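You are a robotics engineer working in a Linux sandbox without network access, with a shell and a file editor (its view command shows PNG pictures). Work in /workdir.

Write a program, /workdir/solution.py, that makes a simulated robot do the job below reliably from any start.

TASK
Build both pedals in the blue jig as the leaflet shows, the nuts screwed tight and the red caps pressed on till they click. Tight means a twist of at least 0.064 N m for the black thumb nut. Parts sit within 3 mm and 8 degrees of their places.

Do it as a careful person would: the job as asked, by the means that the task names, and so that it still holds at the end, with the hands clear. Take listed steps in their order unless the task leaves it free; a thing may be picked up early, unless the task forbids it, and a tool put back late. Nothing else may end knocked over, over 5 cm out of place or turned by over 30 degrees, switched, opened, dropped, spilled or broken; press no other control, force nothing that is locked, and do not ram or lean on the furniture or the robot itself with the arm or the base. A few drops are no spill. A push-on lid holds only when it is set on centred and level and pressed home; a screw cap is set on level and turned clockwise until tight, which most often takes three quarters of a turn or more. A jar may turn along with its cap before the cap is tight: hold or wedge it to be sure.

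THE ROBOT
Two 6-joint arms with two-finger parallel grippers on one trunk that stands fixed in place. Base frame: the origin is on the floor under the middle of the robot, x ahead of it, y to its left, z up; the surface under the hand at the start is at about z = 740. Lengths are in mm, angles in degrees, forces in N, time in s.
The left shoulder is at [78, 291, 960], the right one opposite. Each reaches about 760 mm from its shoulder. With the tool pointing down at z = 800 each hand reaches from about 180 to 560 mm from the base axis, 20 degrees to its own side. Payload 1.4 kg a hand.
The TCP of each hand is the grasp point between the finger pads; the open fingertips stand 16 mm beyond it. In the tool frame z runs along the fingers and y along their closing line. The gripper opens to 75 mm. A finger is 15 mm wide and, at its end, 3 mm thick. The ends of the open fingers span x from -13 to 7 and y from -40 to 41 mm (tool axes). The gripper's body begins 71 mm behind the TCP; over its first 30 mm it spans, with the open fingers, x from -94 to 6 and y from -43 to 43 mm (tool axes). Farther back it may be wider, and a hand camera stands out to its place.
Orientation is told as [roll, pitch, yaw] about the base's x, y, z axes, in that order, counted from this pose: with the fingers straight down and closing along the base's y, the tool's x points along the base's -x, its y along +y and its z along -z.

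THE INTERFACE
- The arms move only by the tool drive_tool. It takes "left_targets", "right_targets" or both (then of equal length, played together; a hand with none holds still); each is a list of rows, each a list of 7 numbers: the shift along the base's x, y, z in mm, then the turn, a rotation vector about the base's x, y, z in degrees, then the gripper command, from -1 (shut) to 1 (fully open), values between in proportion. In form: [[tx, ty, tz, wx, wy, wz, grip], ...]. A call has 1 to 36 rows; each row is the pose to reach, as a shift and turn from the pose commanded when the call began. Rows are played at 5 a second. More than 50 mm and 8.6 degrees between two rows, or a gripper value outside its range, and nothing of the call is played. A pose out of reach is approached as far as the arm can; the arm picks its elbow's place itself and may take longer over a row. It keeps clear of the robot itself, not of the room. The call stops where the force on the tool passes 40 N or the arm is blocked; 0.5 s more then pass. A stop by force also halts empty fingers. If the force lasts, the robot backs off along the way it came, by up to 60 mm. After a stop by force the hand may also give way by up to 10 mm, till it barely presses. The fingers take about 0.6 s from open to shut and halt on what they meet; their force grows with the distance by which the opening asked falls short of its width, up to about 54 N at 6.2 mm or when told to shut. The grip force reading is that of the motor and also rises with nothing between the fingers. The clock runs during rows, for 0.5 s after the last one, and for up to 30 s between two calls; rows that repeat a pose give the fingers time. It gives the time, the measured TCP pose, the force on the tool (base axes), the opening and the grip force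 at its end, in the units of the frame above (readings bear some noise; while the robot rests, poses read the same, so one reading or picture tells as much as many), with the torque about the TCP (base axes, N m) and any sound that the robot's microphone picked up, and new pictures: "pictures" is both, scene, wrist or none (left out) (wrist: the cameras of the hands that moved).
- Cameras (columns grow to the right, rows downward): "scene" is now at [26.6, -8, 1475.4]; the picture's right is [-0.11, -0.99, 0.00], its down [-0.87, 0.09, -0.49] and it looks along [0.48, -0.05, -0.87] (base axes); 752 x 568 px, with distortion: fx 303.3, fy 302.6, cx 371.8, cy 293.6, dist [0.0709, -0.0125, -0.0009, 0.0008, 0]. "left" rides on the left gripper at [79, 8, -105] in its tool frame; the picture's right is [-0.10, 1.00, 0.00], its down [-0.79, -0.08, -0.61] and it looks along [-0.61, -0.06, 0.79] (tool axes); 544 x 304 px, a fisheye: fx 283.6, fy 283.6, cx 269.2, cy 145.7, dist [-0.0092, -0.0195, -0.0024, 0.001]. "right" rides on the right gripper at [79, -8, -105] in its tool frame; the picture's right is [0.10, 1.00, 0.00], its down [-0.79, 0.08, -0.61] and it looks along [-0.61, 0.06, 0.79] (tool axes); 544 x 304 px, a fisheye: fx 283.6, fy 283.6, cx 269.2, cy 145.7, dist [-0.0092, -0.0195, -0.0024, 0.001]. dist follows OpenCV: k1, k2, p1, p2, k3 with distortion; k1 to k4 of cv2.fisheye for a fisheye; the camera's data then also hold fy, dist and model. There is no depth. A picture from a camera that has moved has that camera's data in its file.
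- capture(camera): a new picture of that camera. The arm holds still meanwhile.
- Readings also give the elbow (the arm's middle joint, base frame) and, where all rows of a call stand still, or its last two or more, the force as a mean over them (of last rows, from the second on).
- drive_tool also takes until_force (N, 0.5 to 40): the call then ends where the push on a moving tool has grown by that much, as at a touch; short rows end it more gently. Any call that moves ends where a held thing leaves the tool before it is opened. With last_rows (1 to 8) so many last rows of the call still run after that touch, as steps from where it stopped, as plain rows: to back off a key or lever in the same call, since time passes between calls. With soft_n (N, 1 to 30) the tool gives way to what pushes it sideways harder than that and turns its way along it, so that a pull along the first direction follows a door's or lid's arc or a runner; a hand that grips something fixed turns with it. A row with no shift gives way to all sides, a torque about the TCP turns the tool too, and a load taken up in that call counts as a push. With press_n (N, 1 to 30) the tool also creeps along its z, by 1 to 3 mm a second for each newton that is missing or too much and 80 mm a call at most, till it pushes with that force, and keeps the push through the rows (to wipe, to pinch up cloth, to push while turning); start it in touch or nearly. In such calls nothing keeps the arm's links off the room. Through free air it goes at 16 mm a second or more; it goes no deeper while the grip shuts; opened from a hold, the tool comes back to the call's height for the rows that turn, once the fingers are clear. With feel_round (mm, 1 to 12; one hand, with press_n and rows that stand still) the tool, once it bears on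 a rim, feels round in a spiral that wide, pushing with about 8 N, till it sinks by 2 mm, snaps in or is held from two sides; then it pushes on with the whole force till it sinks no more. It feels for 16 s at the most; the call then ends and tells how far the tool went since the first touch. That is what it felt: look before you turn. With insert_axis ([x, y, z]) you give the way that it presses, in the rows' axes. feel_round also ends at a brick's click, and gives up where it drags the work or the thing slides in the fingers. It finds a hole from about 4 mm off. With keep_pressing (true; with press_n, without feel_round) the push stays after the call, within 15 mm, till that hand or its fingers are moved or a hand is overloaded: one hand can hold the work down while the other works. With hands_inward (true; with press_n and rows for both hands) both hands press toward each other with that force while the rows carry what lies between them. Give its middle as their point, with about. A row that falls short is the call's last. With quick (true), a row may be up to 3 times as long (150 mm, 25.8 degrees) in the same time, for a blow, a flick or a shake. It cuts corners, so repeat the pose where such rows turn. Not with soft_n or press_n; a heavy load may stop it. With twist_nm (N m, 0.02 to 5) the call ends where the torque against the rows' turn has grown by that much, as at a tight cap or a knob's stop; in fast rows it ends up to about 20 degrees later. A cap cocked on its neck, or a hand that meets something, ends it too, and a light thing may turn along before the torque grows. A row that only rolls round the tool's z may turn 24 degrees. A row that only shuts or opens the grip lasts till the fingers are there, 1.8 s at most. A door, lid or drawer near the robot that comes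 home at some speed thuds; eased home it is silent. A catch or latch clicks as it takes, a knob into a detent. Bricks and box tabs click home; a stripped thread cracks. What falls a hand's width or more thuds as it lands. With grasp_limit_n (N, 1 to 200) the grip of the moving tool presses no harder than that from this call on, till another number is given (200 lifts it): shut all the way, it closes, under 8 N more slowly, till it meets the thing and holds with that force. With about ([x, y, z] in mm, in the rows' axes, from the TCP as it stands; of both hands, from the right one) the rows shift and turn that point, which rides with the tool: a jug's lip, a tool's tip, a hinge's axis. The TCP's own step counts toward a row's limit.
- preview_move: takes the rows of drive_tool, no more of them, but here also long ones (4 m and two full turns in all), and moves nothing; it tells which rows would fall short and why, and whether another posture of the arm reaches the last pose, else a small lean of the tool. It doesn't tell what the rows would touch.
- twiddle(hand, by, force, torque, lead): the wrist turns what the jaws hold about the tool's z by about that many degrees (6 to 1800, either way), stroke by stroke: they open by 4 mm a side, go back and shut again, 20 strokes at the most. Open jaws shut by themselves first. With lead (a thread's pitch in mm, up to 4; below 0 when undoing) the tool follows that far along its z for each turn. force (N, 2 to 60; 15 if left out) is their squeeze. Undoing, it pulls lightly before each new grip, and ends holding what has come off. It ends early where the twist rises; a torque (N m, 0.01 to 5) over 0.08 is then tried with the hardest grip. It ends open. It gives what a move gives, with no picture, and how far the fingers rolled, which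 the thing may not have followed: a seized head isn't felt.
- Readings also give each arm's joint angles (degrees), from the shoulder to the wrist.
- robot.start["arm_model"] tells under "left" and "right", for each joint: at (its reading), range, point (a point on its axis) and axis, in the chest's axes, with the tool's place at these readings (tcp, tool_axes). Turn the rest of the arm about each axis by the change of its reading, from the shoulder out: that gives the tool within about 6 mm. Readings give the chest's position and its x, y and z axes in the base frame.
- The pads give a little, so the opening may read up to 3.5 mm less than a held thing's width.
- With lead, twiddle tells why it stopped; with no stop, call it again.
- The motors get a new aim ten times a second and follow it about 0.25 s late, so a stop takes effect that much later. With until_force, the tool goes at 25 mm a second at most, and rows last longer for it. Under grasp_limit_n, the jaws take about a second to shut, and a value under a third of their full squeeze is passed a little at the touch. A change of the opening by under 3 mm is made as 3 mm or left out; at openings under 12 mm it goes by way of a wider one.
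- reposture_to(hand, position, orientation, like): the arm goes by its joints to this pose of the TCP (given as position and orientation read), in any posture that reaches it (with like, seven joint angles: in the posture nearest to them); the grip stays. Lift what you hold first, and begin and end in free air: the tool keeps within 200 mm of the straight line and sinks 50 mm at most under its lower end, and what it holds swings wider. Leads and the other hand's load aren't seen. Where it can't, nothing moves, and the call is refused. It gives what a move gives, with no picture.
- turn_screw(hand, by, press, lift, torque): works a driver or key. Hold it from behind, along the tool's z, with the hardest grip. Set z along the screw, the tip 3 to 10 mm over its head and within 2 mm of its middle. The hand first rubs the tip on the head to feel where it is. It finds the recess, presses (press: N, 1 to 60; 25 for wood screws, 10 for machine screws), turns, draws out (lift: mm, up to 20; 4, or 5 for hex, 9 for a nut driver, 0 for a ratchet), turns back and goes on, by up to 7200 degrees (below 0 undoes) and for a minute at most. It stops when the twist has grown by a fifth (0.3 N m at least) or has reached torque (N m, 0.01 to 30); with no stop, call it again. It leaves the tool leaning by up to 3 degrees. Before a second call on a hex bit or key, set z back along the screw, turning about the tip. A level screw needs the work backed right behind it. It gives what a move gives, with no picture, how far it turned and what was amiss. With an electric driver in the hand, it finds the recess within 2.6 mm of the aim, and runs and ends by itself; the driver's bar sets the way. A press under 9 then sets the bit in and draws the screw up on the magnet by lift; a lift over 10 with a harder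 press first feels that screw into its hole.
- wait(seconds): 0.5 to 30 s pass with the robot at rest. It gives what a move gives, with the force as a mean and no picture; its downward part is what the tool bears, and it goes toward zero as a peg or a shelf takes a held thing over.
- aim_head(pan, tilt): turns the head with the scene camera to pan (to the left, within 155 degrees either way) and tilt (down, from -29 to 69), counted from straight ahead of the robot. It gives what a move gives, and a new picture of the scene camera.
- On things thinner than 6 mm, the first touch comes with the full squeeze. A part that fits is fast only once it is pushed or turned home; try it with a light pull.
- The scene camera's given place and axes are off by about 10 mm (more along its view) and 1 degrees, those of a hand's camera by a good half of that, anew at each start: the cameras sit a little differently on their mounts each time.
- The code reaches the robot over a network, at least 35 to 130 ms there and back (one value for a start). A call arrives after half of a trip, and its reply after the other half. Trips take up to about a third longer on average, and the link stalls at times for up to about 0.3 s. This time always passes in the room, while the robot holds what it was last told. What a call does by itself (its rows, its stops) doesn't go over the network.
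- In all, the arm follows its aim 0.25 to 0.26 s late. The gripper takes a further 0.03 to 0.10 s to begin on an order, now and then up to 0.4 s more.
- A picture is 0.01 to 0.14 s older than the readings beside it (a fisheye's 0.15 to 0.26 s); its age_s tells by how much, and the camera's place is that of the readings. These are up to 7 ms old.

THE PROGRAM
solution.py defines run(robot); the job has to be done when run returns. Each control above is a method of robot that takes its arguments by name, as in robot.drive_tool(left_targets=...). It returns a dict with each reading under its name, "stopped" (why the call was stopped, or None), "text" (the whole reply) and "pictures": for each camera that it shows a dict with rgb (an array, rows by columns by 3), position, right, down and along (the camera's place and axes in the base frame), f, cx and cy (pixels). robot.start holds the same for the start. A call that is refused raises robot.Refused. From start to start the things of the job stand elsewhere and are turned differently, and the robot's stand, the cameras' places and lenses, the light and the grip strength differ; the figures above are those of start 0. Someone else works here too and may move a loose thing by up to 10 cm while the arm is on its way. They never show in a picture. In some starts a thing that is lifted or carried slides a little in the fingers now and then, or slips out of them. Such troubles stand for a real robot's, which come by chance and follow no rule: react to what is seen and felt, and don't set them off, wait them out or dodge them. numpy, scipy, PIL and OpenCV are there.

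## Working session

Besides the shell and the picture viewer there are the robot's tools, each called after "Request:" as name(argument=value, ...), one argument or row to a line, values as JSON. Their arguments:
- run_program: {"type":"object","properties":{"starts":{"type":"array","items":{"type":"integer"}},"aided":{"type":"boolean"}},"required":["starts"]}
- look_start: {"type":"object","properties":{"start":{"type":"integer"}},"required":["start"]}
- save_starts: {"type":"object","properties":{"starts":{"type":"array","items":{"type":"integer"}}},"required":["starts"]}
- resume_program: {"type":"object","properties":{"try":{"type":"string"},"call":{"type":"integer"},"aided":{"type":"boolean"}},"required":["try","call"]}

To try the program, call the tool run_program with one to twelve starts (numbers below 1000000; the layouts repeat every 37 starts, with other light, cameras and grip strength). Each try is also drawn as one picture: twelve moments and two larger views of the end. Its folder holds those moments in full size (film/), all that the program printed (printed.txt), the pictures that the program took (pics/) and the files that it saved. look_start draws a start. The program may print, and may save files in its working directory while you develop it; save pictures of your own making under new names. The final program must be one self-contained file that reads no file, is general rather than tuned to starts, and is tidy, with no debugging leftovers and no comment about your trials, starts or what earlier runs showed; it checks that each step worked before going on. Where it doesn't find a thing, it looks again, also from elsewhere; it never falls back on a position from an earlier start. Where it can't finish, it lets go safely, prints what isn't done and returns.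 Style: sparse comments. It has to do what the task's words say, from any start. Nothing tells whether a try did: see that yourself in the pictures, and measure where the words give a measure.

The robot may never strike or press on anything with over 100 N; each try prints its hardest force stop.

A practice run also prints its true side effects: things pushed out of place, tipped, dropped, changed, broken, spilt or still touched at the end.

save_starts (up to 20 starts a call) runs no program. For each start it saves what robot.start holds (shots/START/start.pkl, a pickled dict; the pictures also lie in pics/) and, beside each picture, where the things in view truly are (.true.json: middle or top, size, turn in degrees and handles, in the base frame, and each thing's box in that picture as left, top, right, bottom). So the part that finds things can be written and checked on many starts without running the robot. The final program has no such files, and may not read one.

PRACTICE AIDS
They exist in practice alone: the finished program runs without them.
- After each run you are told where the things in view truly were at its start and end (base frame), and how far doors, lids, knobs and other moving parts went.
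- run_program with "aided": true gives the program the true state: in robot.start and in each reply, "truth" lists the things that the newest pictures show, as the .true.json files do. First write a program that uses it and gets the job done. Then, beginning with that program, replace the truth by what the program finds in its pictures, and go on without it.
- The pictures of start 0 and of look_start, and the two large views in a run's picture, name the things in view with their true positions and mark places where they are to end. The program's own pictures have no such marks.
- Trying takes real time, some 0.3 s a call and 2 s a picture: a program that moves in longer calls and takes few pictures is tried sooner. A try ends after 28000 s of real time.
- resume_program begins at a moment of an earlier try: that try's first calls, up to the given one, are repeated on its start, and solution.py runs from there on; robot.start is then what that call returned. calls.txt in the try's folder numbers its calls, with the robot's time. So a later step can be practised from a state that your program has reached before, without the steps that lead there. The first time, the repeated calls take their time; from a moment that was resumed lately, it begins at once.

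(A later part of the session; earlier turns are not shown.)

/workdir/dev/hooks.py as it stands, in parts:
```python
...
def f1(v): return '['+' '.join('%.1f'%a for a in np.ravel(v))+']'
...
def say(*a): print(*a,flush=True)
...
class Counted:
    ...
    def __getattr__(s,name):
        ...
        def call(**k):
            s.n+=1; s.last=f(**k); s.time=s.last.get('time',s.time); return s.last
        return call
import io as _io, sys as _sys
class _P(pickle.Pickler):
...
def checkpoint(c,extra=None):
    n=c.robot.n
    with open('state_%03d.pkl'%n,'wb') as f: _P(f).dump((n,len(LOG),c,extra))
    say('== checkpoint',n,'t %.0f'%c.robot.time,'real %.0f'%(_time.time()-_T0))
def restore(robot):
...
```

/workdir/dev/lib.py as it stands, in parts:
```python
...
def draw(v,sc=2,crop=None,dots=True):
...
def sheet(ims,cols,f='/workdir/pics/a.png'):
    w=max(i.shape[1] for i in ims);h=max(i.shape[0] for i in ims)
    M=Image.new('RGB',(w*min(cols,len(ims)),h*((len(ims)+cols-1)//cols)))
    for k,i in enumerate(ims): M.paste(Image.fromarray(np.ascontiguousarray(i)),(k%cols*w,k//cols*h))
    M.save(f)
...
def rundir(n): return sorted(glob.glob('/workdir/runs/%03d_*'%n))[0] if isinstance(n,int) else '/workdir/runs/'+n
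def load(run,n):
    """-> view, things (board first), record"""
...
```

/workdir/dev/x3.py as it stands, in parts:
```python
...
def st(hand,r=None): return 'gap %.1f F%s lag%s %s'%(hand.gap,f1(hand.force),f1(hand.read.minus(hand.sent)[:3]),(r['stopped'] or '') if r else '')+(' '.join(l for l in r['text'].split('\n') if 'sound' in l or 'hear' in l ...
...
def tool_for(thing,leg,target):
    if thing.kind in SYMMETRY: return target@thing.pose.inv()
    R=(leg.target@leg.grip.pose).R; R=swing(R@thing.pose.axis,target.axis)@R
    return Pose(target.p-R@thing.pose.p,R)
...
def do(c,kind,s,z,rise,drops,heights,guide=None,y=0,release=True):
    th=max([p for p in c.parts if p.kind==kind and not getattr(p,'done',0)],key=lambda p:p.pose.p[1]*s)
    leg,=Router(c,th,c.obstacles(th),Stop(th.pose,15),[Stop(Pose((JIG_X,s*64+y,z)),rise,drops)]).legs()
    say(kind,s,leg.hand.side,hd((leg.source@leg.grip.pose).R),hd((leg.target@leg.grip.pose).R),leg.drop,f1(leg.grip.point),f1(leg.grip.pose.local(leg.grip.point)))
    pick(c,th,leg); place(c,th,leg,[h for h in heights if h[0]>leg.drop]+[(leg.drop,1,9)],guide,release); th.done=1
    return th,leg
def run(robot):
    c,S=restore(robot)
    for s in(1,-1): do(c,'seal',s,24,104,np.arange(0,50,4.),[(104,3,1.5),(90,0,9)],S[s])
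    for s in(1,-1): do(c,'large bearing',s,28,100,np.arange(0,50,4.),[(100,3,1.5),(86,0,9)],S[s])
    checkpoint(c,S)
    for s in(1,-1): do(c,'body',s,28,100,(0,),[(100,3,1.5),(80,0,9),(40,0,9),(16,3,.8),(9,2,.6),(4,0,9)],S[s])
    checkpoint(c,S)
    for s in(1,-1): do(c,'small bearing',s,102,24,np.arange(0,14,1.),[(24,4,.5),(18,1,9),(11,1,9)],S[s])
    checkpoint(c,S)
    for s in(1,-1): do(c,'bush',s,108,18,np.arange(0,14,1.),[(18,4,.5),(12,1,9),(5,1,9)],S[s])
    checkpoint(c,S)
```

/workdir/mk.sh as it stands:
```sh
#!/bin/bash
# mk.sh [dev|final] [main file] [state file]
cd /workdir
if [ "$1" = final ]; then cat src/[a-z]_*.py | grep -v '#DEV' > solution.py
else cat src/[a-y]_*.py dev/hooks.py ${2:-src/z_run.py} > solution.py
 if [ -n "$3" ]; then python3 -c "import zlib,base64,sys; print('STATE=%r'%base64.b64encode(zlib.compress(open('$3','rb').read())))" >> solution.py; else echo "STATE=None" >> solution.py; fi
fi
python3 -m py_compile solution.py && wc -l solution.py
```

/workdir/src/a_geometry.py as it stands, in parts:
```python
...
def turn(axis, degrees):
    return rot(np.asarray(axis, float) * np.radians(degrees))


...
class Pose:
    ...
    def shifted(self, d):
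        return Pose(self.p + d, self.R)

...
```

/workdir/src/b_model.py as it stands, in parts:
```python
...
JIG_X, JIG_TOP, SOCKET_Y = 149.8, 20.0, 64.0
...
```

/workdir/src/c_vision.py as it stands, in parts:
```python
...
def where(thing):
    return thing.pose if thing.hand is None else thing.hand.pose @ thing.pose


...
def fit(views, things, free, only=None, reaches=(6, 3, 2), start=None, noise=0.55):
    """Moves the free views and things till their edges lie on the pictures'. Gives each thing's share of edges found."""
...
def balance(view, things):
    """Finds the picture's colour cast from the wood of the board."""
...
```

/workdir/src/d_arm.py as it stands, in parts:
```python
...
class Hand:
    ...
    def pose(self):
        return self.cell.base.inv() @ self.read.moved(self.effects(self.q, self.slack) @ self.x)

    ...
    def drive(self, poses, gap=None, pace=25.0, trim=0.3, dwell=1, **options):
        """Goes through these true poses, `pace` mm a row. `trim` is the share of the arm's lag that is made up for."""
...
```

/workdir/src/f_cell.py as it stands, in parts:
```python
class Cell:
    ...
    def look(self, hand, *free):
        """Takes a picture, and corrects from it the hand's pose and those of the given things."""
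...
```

```bash
cd /workdir; grep -n "^body\|^small\|^bush\|checkpoint" runs/010_start0/printed.txt; sed -n '/^body 1/,/^bush -1/p' runs/010_start0/printed.txt | grep -v "at grasp\|shut\|lifted" | cut -c1-170 | sed 's/| spindle/|sp/; s/small bearing/sb/'
```

```text
69:== checkpoint 134 t 210 real 265
70:body 1 left (-45, 25) (-45, 25) 0 [0.0 0.0 71.0] [0.3 0.0 7.0]
100:body -1 right (36, 20) (45, 20) 0 [0.0 0.0 71.0] [0.3 -0.0 7.0]
124:== checkpoint 192 t 294 real 405
125:small bearing 1 left (0, 20) (-30, 20) 13.0 [0.0 0.0 3.0] [0.3 0.0 9.8]
148:small bearing -1 right (15, 15) (45, 15) 8.0 [0.0 0.0 3.0] [0.3 0.0 9.4]
171:== checkpoint 242 t 364 real 552
172:bush 1 left (0, 20) (0, 20) 11.0 [0.0 0.0 4.0] [0.3 0.0 8.7]
201:bush -1 right (0, 15) (0, 15) 6.0 [0.0 0.0 4.0] [0.3 0.0 8.4]
224:== checkpoint 298 t 442 real 692
body 1 left (-45, 25) (-45, 25) 0 [0.0 0.0 71.0] [0.3 0.0 7.0]
  #55 l 1003 0.74 e[-0.6 -2.2 0.8][-0.3 0.0 -0.2] | body 292 0.67 d[0.3 -0.2 0.1][-0.3 -0.3 -0.3]
  #56 l 1048 0.68 e[0.6 0.9 0.3][-0.0 -0.0 0.3] | body 334 0.47 d[-0.0 -0.2 -0.2][0.1 0.1 0.0]
  #57 l 1058 0.67 e[-0.0 0.4 -0.4][0.0 0.1 0.1] | body 346 0.44 d[-0.2 0.1 0.2][-0.0 0.1 0.1]
  #58 l 1046 0.66 e[0.4 -0.0 0.3][-0.1 -0.0 -0.0] | body 323 0.42 d[0.5 -0.4 -0.2][0.3 0.0 3.4]
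  #59 l 828 0.64 e[-0.6 0.6 0.0][0.1 -0.0 0.1] | body 327 0.49 d[0.6 -0.1 -0.4][-0.1 0.4 -0.4] |sp 6 0.82 d[0.0 0.0 -0.0][0.1 -0.2 -0.0]
  #60 l 833 0.64 e[-0.4 0.3 -0.7][0.1 0.1 0.1] | body 330 0.50 d[0.1 0.0 -0.0][-0.0 0.1 -0.0] |sp 5 0.80 d[-0.0 -0.0 0.0][-0.0 0.0 -0.0]
  z 100 err [-1.5 1.9 -3.1][0.3 0.4 0.1] gap 25.4 F[3.8 -2.7 -0.5] lag[-0.7 1.4 -2.6] 
  #61 l 833 0.62 e[-0.1 0.1 0.3][-0.1 -0.1 -0.0] | body 331 0.46 d[-0.1 -0.0 0.1][0.1 0.0 0.0] |sp 5 1.00 d[0.0 -0.0 -0.0][-0.0 -0.1 -0.0]
  z 100 err [1.1 -0.9 1.0][-0.1 -0.1 -0.0] gap 25.4 F[-2.3 1.8 -2.1] lag[0.6 -0.7 0.6] 
  z 80 err [-0.6 -0.2 0.4][-0.1 0.1 -0.0] gap 25.4 F[3.2 -1.4 -0.2] lag[-0.5 0.2 0.2] 
  z 40 err [0.6 -0.7 1.5][-0.2 -0.1 0.0] gap 25.4 F[-0.6 0.6 0.9] lag[0.4 -0.2 1.4] 
  #62 l 934 0.63 e[-0.8 0.1 -0.3][0.1 0.0 -0.0] | body 321 0.48 d[-0.1 0.0 -0.0][-0.1 -0.1 0.1] |sp 6 0.50 d[-0.1 -0.0 0.0][-0.2 0.5 0.0]
  z 16 err [-0.4 -1.2 2.2][-0.0 -0.7 -0.1] gap 25.4 F[-0.6 -0.5 0.0] lag[0.3 -0.9 2.4] 
  #63 l 938 0.62 e[-0.1 -0.5 0.2][-0.0 -0.1 0.0] | body 322 0.46 d[-0.1 0.0 0.0][-0.0 -0.1 0.1] |sp 10 0.35 d[0.0 -0.0 -0.0][-0.1 -0.0 0.0]
  z 16 err [0.6 0.4 -0.6][0.4 -0.5 -0.1] gap 25.4 F[4.1 -2.7 -1.0] lag[-0.1 0.7 -0.7] 
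  #64 l 934 0.59 e[0.0 0.9 0.2][0.0 -0.0 0.1] | body 322 0.43 d[0.1 -0.0 -0.2][0.0 0.1 -0.1] |sp 19 0.17 d[0.0 0.0 0.0][0.3 -0.2 -0.0]
  z 9 err [-0.2 1.8 -0.9][0.1 0.3 0.1] gap 25.4 F[-6.6 4.2 -1.8] lag[-0.2 0.2 -1.0] 
  #65 l 931 0.59 e[0.3 1.0 -0.4][0.1 -0.0 0.1] | body 319 0.43 d[-0.1 -0.0 0.1][0.0 -0.1 0.1] |sp 19 0.20 d[-0.0 0.0 0.0][0.1 0.0 -0.0]
  z 9 err [-0.2 1.5 -0.8][-0.1 0.3 0.0] gap 25.4 F[-1.1 0.8 -0.7] lag[0.2 1.2 -0.4] 
  z 4 err [1.0 -0.2 2.4][-0.3 0.0 -0.1] gap 25.4 F[1.2 0.2 4.6] lag[1.0 0.4 2.4] 
  #66 l 923 0.60 e[0.1 -0.5 1.2][-0.2 -0.2 0.1] | body 318 0.42 d[3.8 0.3 -2.2][0.2 3.5 0.9] |sp 19 0.19 d[-0.0 0.0 0.0][0.4 0.3 0.0]
  z 0 err [1.1 -0.6 6.9][1.3 0.8 -1.1] gap 25.4 F[2.5 -1.8 8.6] lag[2.2 -2.2 5.4] 
  open gap 35.5 F[0.1 0.0 2.4] lag[0.9 -1.9 2.9] 
  #67 l 552 0.73 e[-0.7 -0.2 -1.4][0.0 0.1 -0.0] | body 63 0.74 d[0.1 -0.2 5.5][0.2 1.9 0.1] |sp 5 0.19 d[0.1 0.0 -0.0][0.3 -0.6 -0.0]
  lies [150.0 63.6 33.5] [-3.6 1.3 -179.9]
body -1 right (36, 20) (45, 20) 0 [0.0 0.0 71.0] [0.3 -0.0 7.0]
  #68 r 996 0.70 e[0.2 0.9 0.7][0.1 -0.2 0.2] | body 318 0.61 d[0.1 0.3 0.1][0.2 -0.2 -0.1]
  #69 r 1034 0.69 e[0.2 -0.6 0.1][-0.0 -0.1 -0.2] | body 360 0.45 d[-0.0 0.1 -0.2][-0.0 0.2 -0.0]
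  #70 r 1035 0.67 e[-0.1 -0.9 0.0][-0.0 0.0 -0.1] | body 363 0.43 d[0.1 0.0 -0.0][0.0 -0.1 -0.0]
  #71 r 1018 0.66 e[0.1 0.6 0.4][0.1 0.0 0.1] | body 341 0.39 d[-0.2 -0.0 0.1][-1.0 0.1 -3.3]
  #72 r 796 0.58 e[0.9 -0.9 -1.8][0.1 0.1 -0.1] | body 334 0.41 d[0.6 -0.3 -0.3][0.2 0.2 0.1] |sp 13 0.53 d[-0.0 0.0 0.0][0.2 0.3 0.0]
  #73 r 778 0.56 e[0.1 0.2 -0.5][0.1 -0.0 0.0] | body 329 0.42 d[0.0 0.0 -0.1][-0.0 -0.1 0.0] |sp 12 0.42 d[-0.0 0.0 -0.0][0.0 0.0 0.0]
  z 100 err [-1.2 -0.3 -0.6][-0.2 0.0 -0.1] gap 25.7 F[0.0 0.2 -0.1] lag[-1.3 0.1 -0.4] 
  z 80 err [-2.1 -1.2 -1.4][-0.3 0.2 -0.2] gap 25.7 F[4.0 1.5 -0.1] lag[-1.5 -0.9 -1.8] 
  z 40 err [0.7 -1.5 0.6][-0.2 0.1 -0.2] gap 25.7 F[3.0 0.9 0.1] lag[0.9 -1.2 0.3] 
  #74 r 823 0.53 e[0.6 -0.3 0.1][-0.1 -0.1 -0.1] | body 308 0.44 d[-0.3 0.2 0.2][-0.2 -0.2 -0.0] |sp 11 0.24 d[-0.0 -0.0 0.0][-0.1 0.1 -0.0]
  z 16 err [0.0 -0.4 1.7][0.2 -0.1 0.1] gap 25.7 F[-0.2 0.7 0.6] lag[-0.4 -0.7 1.5] 
  #75 r 813 0.52 e[-0.1 0.2 0.0][-0.0 -0.0 0.1] | body 308 0.41 d[-0.0 0.0 0.0][-0.0 -0.0 -0.0] |sp 20 0.23 d[0.0 -0.0 0.0][-0.2 -0.0 -0.0]
  z 9 err [0.5 -0.1 1.6][0.4 -0.1 0.1] gap 25.7 F[-0.1 -0.1 0.3] lag[0.7 -0.8 1.4] 
  z 4 err [-0.2 0.2 0.7][0.1 -0.0 0.2] gap 25.7 F[0.0 -0.5 0.1] lag[-0.1 -0.0 0.6] 
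  #76 r 801 0.50 e[0.1 -0.3 0.4][0.0 -0.0 -0.0] | body 306 0.37 d[-0.1 0.0 0.1][-0.0 -0.1 -0.0] |sp 25 0.19 d[-0.0 0.1 -0.0][0.5 0.3 0.0]
  z 0 err [-0.0 0.8 0.4][-0.3 -0.4 0.2] gap 25.7 F[-1.9 -1.3 -0.7] lag[-0.1 0.6 0.1] 
  open gap 34.8 F[-2.3 -1.5 -0.2] lag[0.6 0.5 0.8] 
  #77 r 569 0.65 e[0.6 -0.6 -1.3][0.2 0.0 -0.1] | body 90 0.65 d[-0.0 0.0 0.3][-0.4 -0.3 0.2] |sp 19 0.45 d[0.0 -0.0 0.0][-0.2 -0.1 -0.0]
  lies [149.8 -64.2 28.2] [0.0 -0.1 0.2]
== checkpoint 192 t 294 real 405
sb 1 left (0, 20) (-30, 20) 13.0 [0.0 0.0 3.0] [0.3 0.0 9.8]
  #78 l 873 0.73 e[-0.3 -0.7 0.1][-0.1 -0.0 -0.3] | sb 77 0.60 d[-0.1 0.1 -0.0][-0.0 -0.1 -0.0]
  #79 l 803 0.71 e[0.1 0.2 0.2][-0.0 0.0 0.0] | sb 77 0.39 d[0.3 0.0 0.2][0.1 0.2 0.0]
  #80 l 810 0.69 e[0.2 0.8 -0.0][0.0 -0.0 0.2] | sb 60 0.29 d[0.2 0.3 0.1][-0.2 0.1 0.0]
  #81 l 940 0.53 e[0.6 -1.0 -0.6][-0.1 -0.1 -0.0] | sb 59 0.51 d[0.1 0.2 0.2][0.5 -1.8 -0.2] |sp 15 0.42 d[0.1 0.1 -0.0][0.7 -0.7 0.0]
  #82 l 994 0.53 e[0.3 -0.5 -0.4][-0.0 -0.0 0.0] | sb 58 0.54 d[-0.0 0.0 0.0][0.3 -0.7 -0.1] |sp 8 0.47 d[0.0 0.1 0.0][0.6 -0.1 0.0]
  z 24 err [0.3 1.0 -0.1][-1.5 -0.4 -0.3] gap 16.1 F[-1.6 1.7 -0.8] lag[-0.2 0.2 0.1] 
  #83 l 986 0.55 e[0.5 -0.4 -0.7][-0.0 -0.0 -0.1] | sb 57 0.52 d[-0.1 -0.0 0.0][0.3 -0.2 -0.1] |sp 11 0.55 d[0.1 -0.2 -0.0][-1.2 -0.4 -0.0]
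  z 24 err [1.5 -3.3 0.0][0.7 0.2 0.1] gap 16.1 F[-3.6 3.2 -0.9] lag[0.4 -0.7 0.6] 
  #84 l 984 0.53 e[-0.1 -0.2 -0.2][0.2 0.1 -0.0] | sb 60 0.49 d[-0.1 -0.1 -0.0][0.2 -0.4 -0.1] |sp 6 0.67 d[-0.0 -0.0 -0.0][-0.4 0.0 -0.0]
  z 24 err [-1.4 -0.4 -0.9][0.4 -0.2 0.1] gap 16.1 F[3.3 -2.1 -0.3] lag[-0.9 0.2 -0.9] 
  #85 l 979 0.53 e[-0.0 -0.6 0.2][-0.0 -0.0 -0.0] | sb 57 0.49 d[-0.0 -0.1 0.0][0.2 -0.1 -0.1] |sp 10 0.50 d[-0.0 0.1 0.0][0.6 0.1 0.0]
  z 24 err [0.5 0.8 1.5][-1.0 -0.4 -0.2] gap 16.1 F[-3.4 2.0 0.4] lag[0.8 -0.1 1.3] 
  #86 l 981 0.52 e[0.5 0.5 0.3][-0.0 -0.1 0.1] | sb 59 0.48 d[-0.0 -0.1 0.0][0.2 0.1 -0.1] |sp 5 0.75 d[-0.0 -0.1 -0.0][-0.5 0.1 -0.0]
  z 18 err [0.5 -0.3 2.6][0.2 -0.1 -0.1] gap 16.1 F[-2.9 2.8 0.4] lag[0.2 0.0 2.2] 
  #87 l 944 0.48 e[0.1 0.2 6.3][0.7 0.5 0.2] | sb 59 0.46 d[-0.1 -0.0 0.0][0.2 -0.7 -0.1] |sp 11 0.18 d[0.1 0.1 -0.0][0.5 -0.8 -0.0]
  z 13.0 err [6.1 -1.0 12.6][-1.0 -0.5 -0.0] gap 15.8 F[-1.7 0.1 7.6] lag[4.5 -2.2 6.3] 
  open gap 25.9 F[-1.2 0.2 1.3] lag[2.8 -0.8 2.5] 
  #88 l 847 0.42 e[1.7 -1.7 -2.2][1.0 0.7 -0.5] | sb 37 0.14 d[0.2 0.1 2.4][-0.2 0.4 0.0] |sp 9 0.22 d[0.0 -0.0 -0.0][-0.0 -0.3 -0.0]
  lies [147.0 62.0 104.3] [1.5 -1.1 -30.0]
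sb -1 right (15, 15) (45, 15) 8.0 [0.0 0.0 3.0] [0.3 0.0 9.4]
  #89 r 814 0.75 e[-0.2 0.7 0.4][0.0 0.0 0.1] | sb 79 0.62 d[-0.0 0.0 0.0][0.2 -0.2 -0.0]
  #90 r 699 0.73 e[-0.4 -0.7 0.1][-0.1 0.0 -0.2] | sb 77 0.45 d[0.1 0.0 0.0][0.0 -0.0 0.0]
  #91 r 693 0.72 e[-0.1 -0.5 0.0][-0.0 0.0 -0.1] | sb 62 0.31 d[0.2 -0.2 0.1][0.2 0.1 0.0]
  #92 r 945 0.52 e[0.4 -0.8 -0.1][0.1 -0.1 -0.1] | sb 60 0.33 d[-0.0 -0.1 0.2][-0.1 -0.2 0.0] |sp 22 0.19 d[0.0 -0.0 0.0][-0.1 -0.0 -0.0]
  #93 r 932 0.52 e[0.2 -0.4 -0.1][0.1 -0.0 -0.0] | sb 57 0.32 d[-0.1 0.0 0.1][-0.1 -0.3 0.0] |sp 17 0.32 d[0.0 -0.0 0.0][-0.1 -0.1 -0.0]
  z 24 err [1.2 -0.1 -0.3][0.4 -0.0 -0.0] gap 16.1 F[-3.1 -1.4 -0.7] lag[0.9 0.2 -0.1] 
  #94 r 934 0.52 e[0.1 -0.3 -0.2][0.0 -0.0 -0.0] | sb 56 0.25 d[0.0 0.0 0.0][-0.1 -0.1 0.0] |sp 14 0.24 d[-0.0 0.0 -0.0][0.2 0.2 0.0]
  z 24 err [-0.5 -0.3 -1.0][0.0 -0.1 0.3] gap 16.1 F[-1.1 0.7 0.5] lag[-0.1 -0.4 -0.7] 
  #95 r 936 0.51 e[0.2 -0.4 -0.1][0.1 -0.1 -0.1] | sb 58 0.24 d[-0.0 0.0 0.0][-0.1 -0.1 0.0] |sp 15 0.29 d[-0.0 0.0 0.0][0.0 -0.0 -0.0]
  z 24 err [-0.2 0.4 0.2][0.2 -0.1 0.4] gap 16.1 F[-1.6 -1.8 -1.1] lag[-0.4 0.4 0.2] 
  #96 r 926 0.51 e[0.2 0.0 0.4][0.1 0.0 0.0] | sb 62 0.22 d[-0.1 0.0 0.0][-0.1 -0.4 0.0] |sp 13 0.19 d[0.0 0.0 -0.0][0.1 -0.2 -0.0]
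  z 18 err [0.2 0.9 2.5][0.5 -0.2 0.4] gap 16.1 F[-0.7 -0.8 0.5] lag[-0.4 0.4 2.0] 
  #97 r 911 0.46 e[0.7 0.0 0.2][0.0 0.1 0.1] | sb 53 0.15 d[-0.2 -0.0 -0.1][0.0 -0.0 -0.0] |sp 11 0.39 d[-0.0 -0.0 0.0][-0.2 0.1 0.0]
  z 11 err [0.1 0.7 1.2][0.3 0.0 0.2] gap 16.1 F[-7.9 -3.3 -1.2] lag[-0.3 0.8 0.9] 
  #98 r 915 0.47 e[-0.4 -0.0 -0.2][0.1 -0.1 -0.0] | sb 50 0.18 d[-0.1 -0.0 -0.0][0.0 -0.1 -0.0] |sp 14 0.39 d[-0.0 -0.0 0.0][-0.1 0.0 0.0]
  z 8.0 err [0.2 0.8 1.9][0.4 -0.4 0.2] gap 16.1 F[-6.4 -2.7 1.3] lag[0.6 0.7 2.0] 
  open gap 26.2 F[-2.1 -0.6 2.0] lag[0.7 0.6 2.0] 
  #99 r 861 0.56 e[-0.7 0.0 -1.1][-0.0 -0.1 -0.1] | sb 30 0.82 d[-0.0 -0.0 -0.2][0.1 -0.3 -0.0] |sp 21 0.56 d[0.0 -0.0 0.0][-0.1 0.0 0.0]
  lies [149.8 -64.4 101.8] [0.2 -0.3 45.0]
== checkpoint 242 t 364 real 552
bush 1 left (0, 20) (0, 20) 11.0 [0.0 0.0 4.0] [0.3 0.0 8.7]
  #100 l 915 0.81 e[-7.5 6.2 -7.7][-0.0 -0.1 -0.3] | bush 42 0.73 d[0.0 -0.0 0.0][-0.1 -0.1 -0.0]
  #101 l 806 0.83 e[0.5 0.2 0.0][-0.0 -0.0 0.1] | bush 42 0.70 d[0.1 -0.0 0.1][-0.1 0.3 -0.0]
  #102 l 794 0.83 e[-0.0 -0.0 -0.0][0.1 -0.0 -0.0] | bush 43 0.71 d[0.0 0.1 0.0][0.0 0.3 -0.0]
  #103 l 811 0.83 e[0.2 0.2 -0.1][0.1 -0.0 -0.0] | bush 43 0.74 d[-0.1 -0.0 -0.1][0.0 0.1 -0.0]
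  #104 l 810 0.82 e[0.1 0.0 -0.0][-0.0 0.0 0.0] | bush 43 0.68 d[-0.0 -0.0 -0.0][0.1 0.0 -0.0]
  #105 l 828 0.80 e[0.1 0.2 -0.1][0.0 0.0 0.1] | bush 27 0.50 d[0.2 -0.1 0.1][0.0 0.2 -0.0]
  #106 l 904 0.43 e[6.0 -2.2 5.2][0.6 3.0 0.2] | bush 28 0.65 d[-0.0 0.1 0.1][-0.0 0.2 0.0] |sp 19 0.10 d[0.1 0.0 -0.0][0.3 -0.6 -0.0]
  #107 l 969 0.38 e[-5.8 3.8 -3.2][0.5 2.0 -0.3] | bush 28 0.88 d[-0.1 0.0 0.1][0.1 0.3 -0.0] |sp 7 0.47 d[-0.0 -0.1 0.0][-1.1 0.0 -0.1]
  z 18 err [-0.0 -1.6 -0.8][0.9 1.1 -0.8] gap 12.0 F[3.2 -2.4 0.0] lag[0.3 0.4 -1.3] 
  #108 l 966 0.40 e[-3.1 0.9 -1.9][0.5 0.7 0.1] | bush 27 0.64 d[-0.0 0.1 0.1][0.0 0.4 -0.0] |sp 6 0.74 d[0.0 -0.0 -0.0][-0.0 -0.2 -0.0]
  z 18 err [0.6 0.4 -0.0][0.1 0.5 -0.1] gap 12.0 F[0.8 0.2 -0.7] lag[0.5 1.0 -0.1] 
  #109 l 971 0.40 e[-1.9 1.1 -1.2][0.3 0.5 0.2] | bush 31 0.65 d[-0.1 0.2 0.1][0.1 -0.0 -0.0] |sp 6 0.80 d[0.0 0.0 -0.0][0.0 -0.1 0.0]
  z 18 err [0.7 0.8 0.0][-0.0 -0.1 0.2] gap 12.0 F[4.6 -4.4 -0.1] lag[0.5 0.3 -0.0] 
  #110 l 971 0.38 e[-0.4 1.2 -0.2][-0.2 0.4 -0.1] | bush 30 0.72 d[0.0 0.0 0.1][0.1 0.1 -0.0] |sp 13 0.33 d[0.0 -0.0 -0.0][-0.2 -0.2 -0.0]
  z 18 err [1.4 -0.0 1.3][-0.1 0.3 -0.3] gap 12.0 F[-2.0 2.1 0.2] lag[0.3 -0.3 0.7] 
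  #111 l 951 0.41 e[-2.3 0.6 -1.1][0.2 0.1 0.3] | bush 29 0.75 d[-0.1 -0.0 0.0][0.1 0.3 -0.0] |sp 5 0.60 d[0.0 0.1 -0.0][1.1 -0.3 0.1]
  z 12 err [-0.4 0.9 1.8][-1.3 0.7 -0.3] gap 12.0 F[0.2 0.2 1.0] lag[-0.5 -0.9 1.6] 
  #112 l 964 0.39 e[-1.6 -0.0 -1.0][0.0 0.4 0.0] | bush 30 0.74 d[0.0 0.0 0.0][0.0 0.0 -0.0] |sp 3 0.04 d[-0.0 -0.0 -0.0][-0.0 0.0 -0.0]
  z 11.0 err [-0.6 -1.4 1.1][-0.4 0.2 -0.5] gap 12.0 F[-3.1 3.4 -0.4] lag[-0.1 -0.9 1.2] 
  open gap 21.8 F[0.0 0.1 -0.8] lag[0.0 -1.2 1.0] heard: thud
  #113 l 774 0.40 e[-3.2 2.8 -3.4][0.7 1.1 0.1] | bush 28 0.00 d[0.0 0.0 0.0][0.0 0.0 0.0] |sp 16 0.04 d[0.0 0.0 -0.0][0.1 -0.0 0.0]
  lies [143.8 61.6 107.8] [1.4 -3.5 0.0]
bush -1 right (0, 15) (0, 15) 6.0 [0.0 0.0 4.0] [0.3 0.0 8.4]
```

```bash
cd /workdir; cat > t1.py <<'E'
exec(open('dev/lib.py').read())
ims=[]
for n in (85,87,106,122):
    v,T,r=load(10,n); balance(v,T); fit([v],T,[],reaches=(2,))
    ims+= [draw(v,1.8,None,True)]
sheet(ims,2)
E
OMP_NUM_THREADS=1 python3 t1.py
```

```text
(no output)
```

View /workdir/pics/a.png

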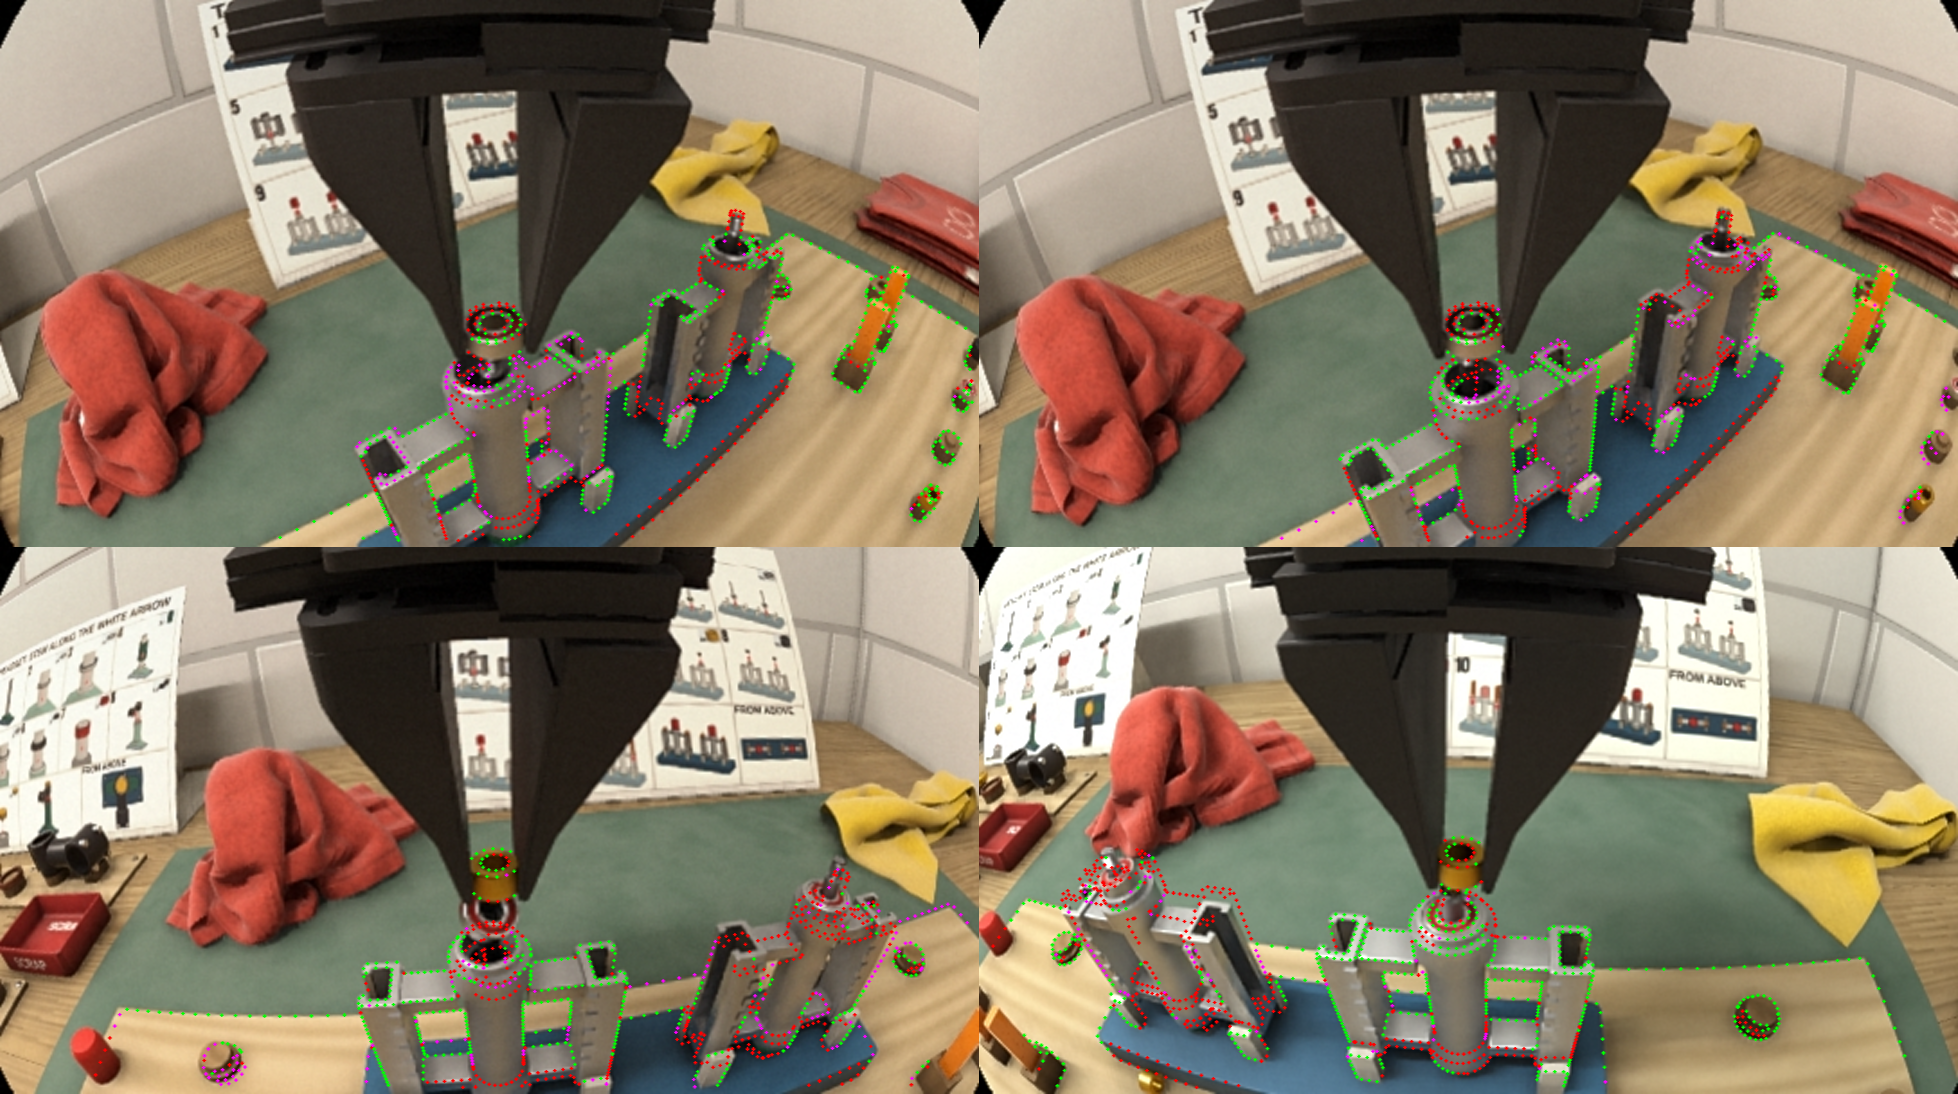

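```bash
cd /workdir; python3 - <<'E'
s=open('dev/hooks.py').read()
s=s.replace("s.time=s.last.get('time',s.time); return s.last","s.time=s.last.get('time',s.time)\n            with open('replies.pkl','ab') as o: pickle.dump((s.n,name,k,{a:b for a,b in s.last.items() if a not in('pictures',)}),o)\n            return s.last")
open('dev/hooks.py','w').write(s)
E
cat dev/x2.py > dev/x3.py; cat >> dev/x3.py <<'E'
def run(robot):
    c,S=restore(robot)
    for b in c.parts:
        if b.kind=='body': b.pose=Pose((JIG_X,64*np.sign(b.pose.p[1]),28))
    for s in S: S[s].pose=Pose((JIG_X,64*s,4),turn(Z,60*round(S[s].pose.yaw/60)))
    th,leg=do(c,'bush',-1,108,18,[18],[(19,1,9)],None,release=False)
    hand=leg.hand
    checkpoint(c,(S,th,leg))
    for k,off in enumerate([(0,0),(2,0),(0,2),(-2,0),(0,-2),(2.5,2.5)]):
        tgt=lambda z:Pose((JIG_X+off[0],-64+off[1],108+z))
        hand.drive([tool_for(th,leg,tgt(24))],pace=8,trim=1); r=hand.drive([tool_for(th,leg,tgt(17))],pace=4,trim=0); c.look(hand,th)
        say('off',off,f1(where(th).p-(JIG_X,-64,108)),st(hand,r)); t=c.robot.time
        r=hand.drive([],dwell=2,trim=0,press_n=5,feel_round=4,insert_axis=[0,0,-1])
        say('felt %.1fs'%(c.robot.time-t),f1(where(th).p-(JIG_X,-64,108)),st(hand,r)); say(r['text'] if k==0 else r['text'][:230])
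        x,P=hand.x.copy(),hand.P.copy(); c.look(hand,th); hand.x,hand.P=x,P
        r=hand.drive([hand.pose.shifted(Z*(132-where(th).p[2]))],pace=4,trim=0); say('up',st(hand,r))
E
./mk.sh dev dev/x3.py runs/010_start0/state_242.pkl
```

```text
1258 solution.py
```

Request:
resume_program(
  try="010_start0",
  call=242,
  aided=true,
)

```text
start 0: the program ran to its end; ended at 516 s after 51 calls; force stops 0; side effects: ped sleeve b is still touched; picture: runs/011_start0/film.png
truly, at the start (base frame, mm): pedal spindle middle [435.0, 255.0, 814.0], turned -90.0 degrees; green shaft seal middle [332.0, 130.0, 764.0], turned -90.0 degrees; large pedal bearing middle [332.0, 20.0, 765.0], turned -90.0 degrees; pedal body middle [512.0, 190.0, 796.0], turned -90.0 degrees; small pedal bearing middle [332.0, 185.0, 765.0], turned -90.0 degrees; brass bush middle [332.0, 75.0, 766.0], turned -90.0 degrees; amber reflector middle [420.0, 140.0, 782.0], turned -90.0 degrees; amber reflector middle [420.0, 195.0, 782.0], turned -90.0 degrees; pedal spindle middle [435.0, -305.0, 814.0], turned -90.0 degrees; green shaft seal middle [332.0, -180.0, 764.0], turned -90.0 degrees; large pedal bearing middle [332.0, -70.0, 765.0], turned -90.0 degrees; pedal body middle [380.0, -207.0, 792.0], turned -99.0 degrees; small pedal bearing middle [332.0, -235.0, 765.0], turned -90.0 degrees; brass bush middle [332.0, -125.0, 766.0], turned -90.0 degrees; amber reflector middle [420.0, -190.0, 782.0], turned -90.0 degrees; amber reflector middle [420.0, -245.0, 782.0], turned -90.0 degrees
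truly, at the end (base frame, mm): pedal spindle middle [482.0, 39.0, 816.0], turned -150.0 degrees; green shaft seal middle [482.0, 39.0, 778.0], turned 176.0 degrees; large pedal bearing middle [482.0, 39.0, 783.0], turned -44.0 degrees; pedal body middle [482.0, 39.0, 820.0], turned -90.0 degrees; small pedal bearing middle [482.0, 39.0, 863.0], turned -106.0 degrees; brass bush middle [332.0, 75.0, 766.0], turned -90.0 degrees; amber reflector middle [420.0, 140.0, 782.0], turned -90.0 degrees; amber reflector middle [420.0, 195.0, 782.0], turned -90.0 degrees; pedal spindle middle [482.0, -89.0, 816.0], turned -90.0 degrees; pedal body middle [482.0, -88.0, 820.0], turned -90.0 degrees; small pedal bearing middle [482.0, -89.0, 857.0], turned -64.0 degrees; brass bush middle [483.0, -85.0, 883.0], turned -72.0 degrees; amber reflector middle [420.0, -190.0, 782.0], turned -90.0 degrees; amber reflector middle [420.0, -245.0, 782.0], turned -90.0 degrees; black thumb nut middle [332.0, 240.0, 767.0], turned -90.0 degrees; red dust cap middle [497.0, 275.0, 766.0], turned -19.0 degrees
p gap 12.0 F[-3.5 -1.2 -0.5] lag[-2.0 -1.2 -5.0] 
  #111 r 1009 0.60 e[0.3 -0.1 -0.2][0.1 -0.1 -0.0] | bush 30 0.73 d[0.0 0.0 0.1][-0.0 -0.2 0.0]
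off (0, 2) [-0.6 1.2 16.6] gap 12.0 F[2.5 0.9 1.2] lag[-1.2 -0.3 -0.1] 
felt 17.9s [1.3 2.0 13.0] gap 12.0 F[-2.8 -1.1 6.1] lag[0.0 0.0 0.0] 
time: 446.1
left_position: [244.6, 472.6, 986.4]
left_orientation: [3.1, -11.2, 16.6]
left_contact_force: [0.1, 0.8, 0.2]
left_mean force: [0.03, 0.03, -0.01]
left_moment: [-0.04, -0.04, 0.01]
left_finger_gap: 74.9
left_grip_force
  #112 r 1012 0.58 e[-0.5 0.3 1.1][0.2 -0.3 0.0] | bush 30 0.63 d[-0.0 -0.0 0.0][-0.0 0.1 0.0]
up gap 12.0 F[-2.0 -1.7 -0.4] lag[-1.8 -1.4 -5.6] 
  #113 r 993 0.61 e[0.2 0.2 0.3][0.0 -0.1 0.0] | bush 30 0.78 d[-0.0 0.0 0.0][0.0 -0.2 -0.0]
off (-2, 0) [-1.2 0.3 18.4] gap 12.0 F[0.4 0.2 0.6] lag[0.4 0.4 1.2] 
felt 18.1s [0.4 1.8 13.5] gap 12.0 F[4.2 2.4 10.2] lag[0.0 0.0 0.0] 
time: 468.1
left_position: [244.6, 472.6, 986.4]
left_orientation: [3.1, -11.2, 16.6]
left_contact_force: [0.5, -0.2, -0.5]
left_mean force: [0.0, 0.04, -0.04]
left_moment: [0.02, 0.01, 0.02]
left_finger_gap: 74.9
left_grip_force:
  #114 r 1014 0.53 e[-0.8 -1.1 0.4][0.2 -0.1 -0.5] | bush 30 0.71 d[-0.1 0.0 0.0][-0.0 -0.3 0.0]
up gap 12.0 F[-4.8 -3.9 -1.4] lag[-4.8 -1.4 -6.2] 
  #115 r 982 0.61 e[0.5 -0.0 0.1][0.0 -0.1 -0.1] | bush 30 0.72 d[-0.1 -0.0 0.0][-0.0 -0.3 0.0]
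off (0, -2) [0.9 -1.0 19.3] gap 12.0 F[-1.6 -1.3 0.0] lag[0.7 0.0 2.1] 
felt 19.0s [1.4 0.5 3.0] gap 12.0 F[-3.7 -3.0 5.5] lag[0.0 0.0 0.0] 
time: 491.3
left_position: [244.6, 472.6, 986.4]
left_orientation: [3.1, -11.2, 16.6]
left_contact_force: [0.3, 0.5, -0.2]
left_mean force: [-0.06, -0.03, -0.07]
left_moment: [0.01, 0.01, 0.0]
left_finger_gap: 74.9
left_grip_force
  #116 r 1006 0.57 e[-0.2 -0.7 1.0][0.1 -0.2 0.1] | bush 21 0.27 d[0.0 0.0 0.0][-0.1 -0.2 0.0]
up gap 12.0 F[-0.8 -0.1 -1.7] lag[-1.1 -1.3 -6.7] 
  #117 r 975 0.63 e[0.7 -0.8 0.3][0.1 -0.2 -0.1] | bush 30 0.70 d[-0.0 0.0 0.0][-0.0 0.1 0.0]
off (2.5, 2.5) [3.0 2.5 20.1] gap 12.0 F[-0.9 -0.2 1.0] lag[-0.2 0.6 2.8] 
felt 18.0s [3.0 3.3 13.7] gap 12.0 F[3.3 0.9 9.4] lag[0.0 0.0 0.0] 
time: 514.1
left_position: [244.6, 472.6, 986.4]
left_orientation: [3.1, -11.2, 16.6]
left_contact_force: [-0.7, -0.8, 0.3]
left_mean force: [0.06, -0.01, -0.09]
left_moment: [0.02, 0.02, 0.0]
left_finger_gap: 74.9
left_grip_force
  #118 r 993 0.62 e[0.1 0.1 0.6][0.2 -0.3 -0.0] | bush 28 0.61 d[0.0 -0.0 -0.0][-0.0 0.6 0.0]
up gap 12.0 F[7.6 3.3 1.1] lag[-1.0 -0.6 -5.5]
```

```bash
cd /workdir; cat >> dev/lib.py <<'E'
def replies(run):
    out=[]
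    with open(rundir(run)+'/replies.pkl','rb') as f:
        while 1:
            try: out.append(pickle.load(f))
            except EOFError: return out
E
cat > t1.py <<'E'
exec(open('dev/lib.py').read())
for n,name,k,r in replies(11):
    if 'feel_round' in k: print(n,[l for l in r['text'].split('\n') if not l.startswith(('left_','right_','chest','head','time'))], [a for a in r if not a.startswith(('left_','right_'))])
ims=[]
for n in range(107,119):
    v,T,r=load(11,n); balance(v,T); fit([v],T,[],reaches=(2,))
    ims+= [draw(v,3.5,(230,130,320,260),False)]
sheet(ims,6)
E
OMP_NUM_THREADS=1 python3 t1.py; grep "^off\|^felt\|^up" runs/011_start0/printed.txt
```

```text
261 ["right joints allow a turn about the tool's z of: [110.0, -130.0]", 'the right tool went since the first touch: [-0.1, 0.2, -0.1]'] ['stopped', 'text', 'time', "right joints allow a turn about the tool's z of", 'the right tool went since the first touch', 'chest position', 'chest axes', 'head pan, tilt', 'truth']
267 ["right joints allow a turn about the tool's z of: [110.0, -130.0]", 'the right tool went since the first touch: [1.9, 0.7, 0.1]'] ['stopped', 'text', 'time', "right joints allow a turn about the tool's z of", 'the right tool went since the first touch', 'chest position', 'chest axes', 'head pan, tilt', 'truth']
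273 ["right joints allow a turn about the tool's z of: [110.0, -130.0]", 'the right tool went since the first touch: [0.1, 0.8, -0.1]'] ['stopped', 'text', 'time', "right joints allow a turn about the tool's z of", 'the right tool went since the first touch', 'chest position', 'chest axes', 'head pan, tilt', 'truth']
279 ["right joints allow a turn about the tool's z of: [110.0, -130.0]", 'the right tool went since the first touch: [1.6, 0.9, -0.1]'] ['stopped', 'text', 'time', "right joints allow a turn about the tool's z of", 'the right tool went since the first touch', 'chest position', 'chest axes', 'head pan, tilt', 'truth']
285 ["right joints allow a turn about the tool's z of: [110.0, -130.0]", 'the right tool went since the first touch: [0.1, 0.5, 0.1]'] ['stopped', 'text', 'time', "right joints allow a turn about the tool's z of", 'the right tool went since the first touch', 'chest position', 'chest axes', 'head pan, tilt', 'truth']
291 ["right joints allow a turn about the tool's z of: [110.0, -130.0]", 'the right tool went since the first touch: [-0.2, 0.3, 0.0]'] ['stopped', 'text', 'time', "right joints allow a turn about the tool's z of", 'the right tool went since the first touch', 'chest position', 'chest axes', 'head pan, tilt', 'truth']
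off (0, 0) [-0.5 -0.4 15.1] gap 12.0 F[-6.3 -3.0 -2.1] lag[-0.9 -0.5 -1.8] 
felt 18.7s [-0.0 0.4 3.0] gap 12.0 F[2.2 0.5 8.7] lag[0.0 0.0 0.0] 
up gap 12.0 F[-2.8 -0.5 -1.1] lag[-1.1 -0.9 -4.5] 
off (2, 0) [2.9 -0.4 18.5] gap 12.0 F[-0.2 -0.1 1.5] lag[0.2 -0.4 1.1] 
felt 17.9s [5.7 1.0 13.5] gap 12.0 F[-5.0 -2.4 6.4] lag[0.0 0.0 0.0] 
up gap 12.0 F[-3.5 -1.2 -0.5] lag[-2.0 -1.2 -5.0] 
off (0, 2) [-0.6 1.2 16.6] gap 12.0 F[2.5 0.9 1.2] lag[-1.2 -0.3 -0.1] 
felt 17.9s [1.3 2.0 13.0] gap 12.0 F[-2.8 -1.1 6.1] lag[0.0 0.0 0.0] 
up gap 12.0 F[-2.0 -1.7 -0.4] lag[-1.8 -1.4 -5.6] 
off (-2, 0) [-1.2 0.3 18.4] gap 12.0 F[0.4 0.2 0.6] lag[0.4 0.4 1.2] 
felt 18.1s [0.4 1.8 13.5] gap 12.0 F[4.2 2.4 10.2] lag[0.0 0.0 0.0] 
up gap 12.0 F[-4.8 -3.9 -1.4] lag[-4.8 -1.4 -6.2] 
off (0, -2) [0.9 -1.0 19.3] gap 12.0 F[-1.6 -1.3 0.0] lag[0.7 0.0 2.1] 
felt 19.0s [1.4 0.5 3.0] gap 12.0 F[-3.7 -3.0 5.5] lag[0.0 0.0 0.0] 
up gap 12.0 F[-0.8 -0.1 -1.7] lag[-1.1 -1.3 -6.7] 
off (2.5, 2.5) [3.0 2.5 20.1] gap 12.0 F[-0.9 -0.2 1.0] lag[-0.2 0.6 2.8] 
felt 18.0s [3.0 3.3 13.7] gap 12.0 F[3.3 0.9 9.4] lag[0.0 0.0 0.0] 
up gap 12.0 F[7.6 3.3 1.1] lag[-1.0 -0.6 -5.5] 
```

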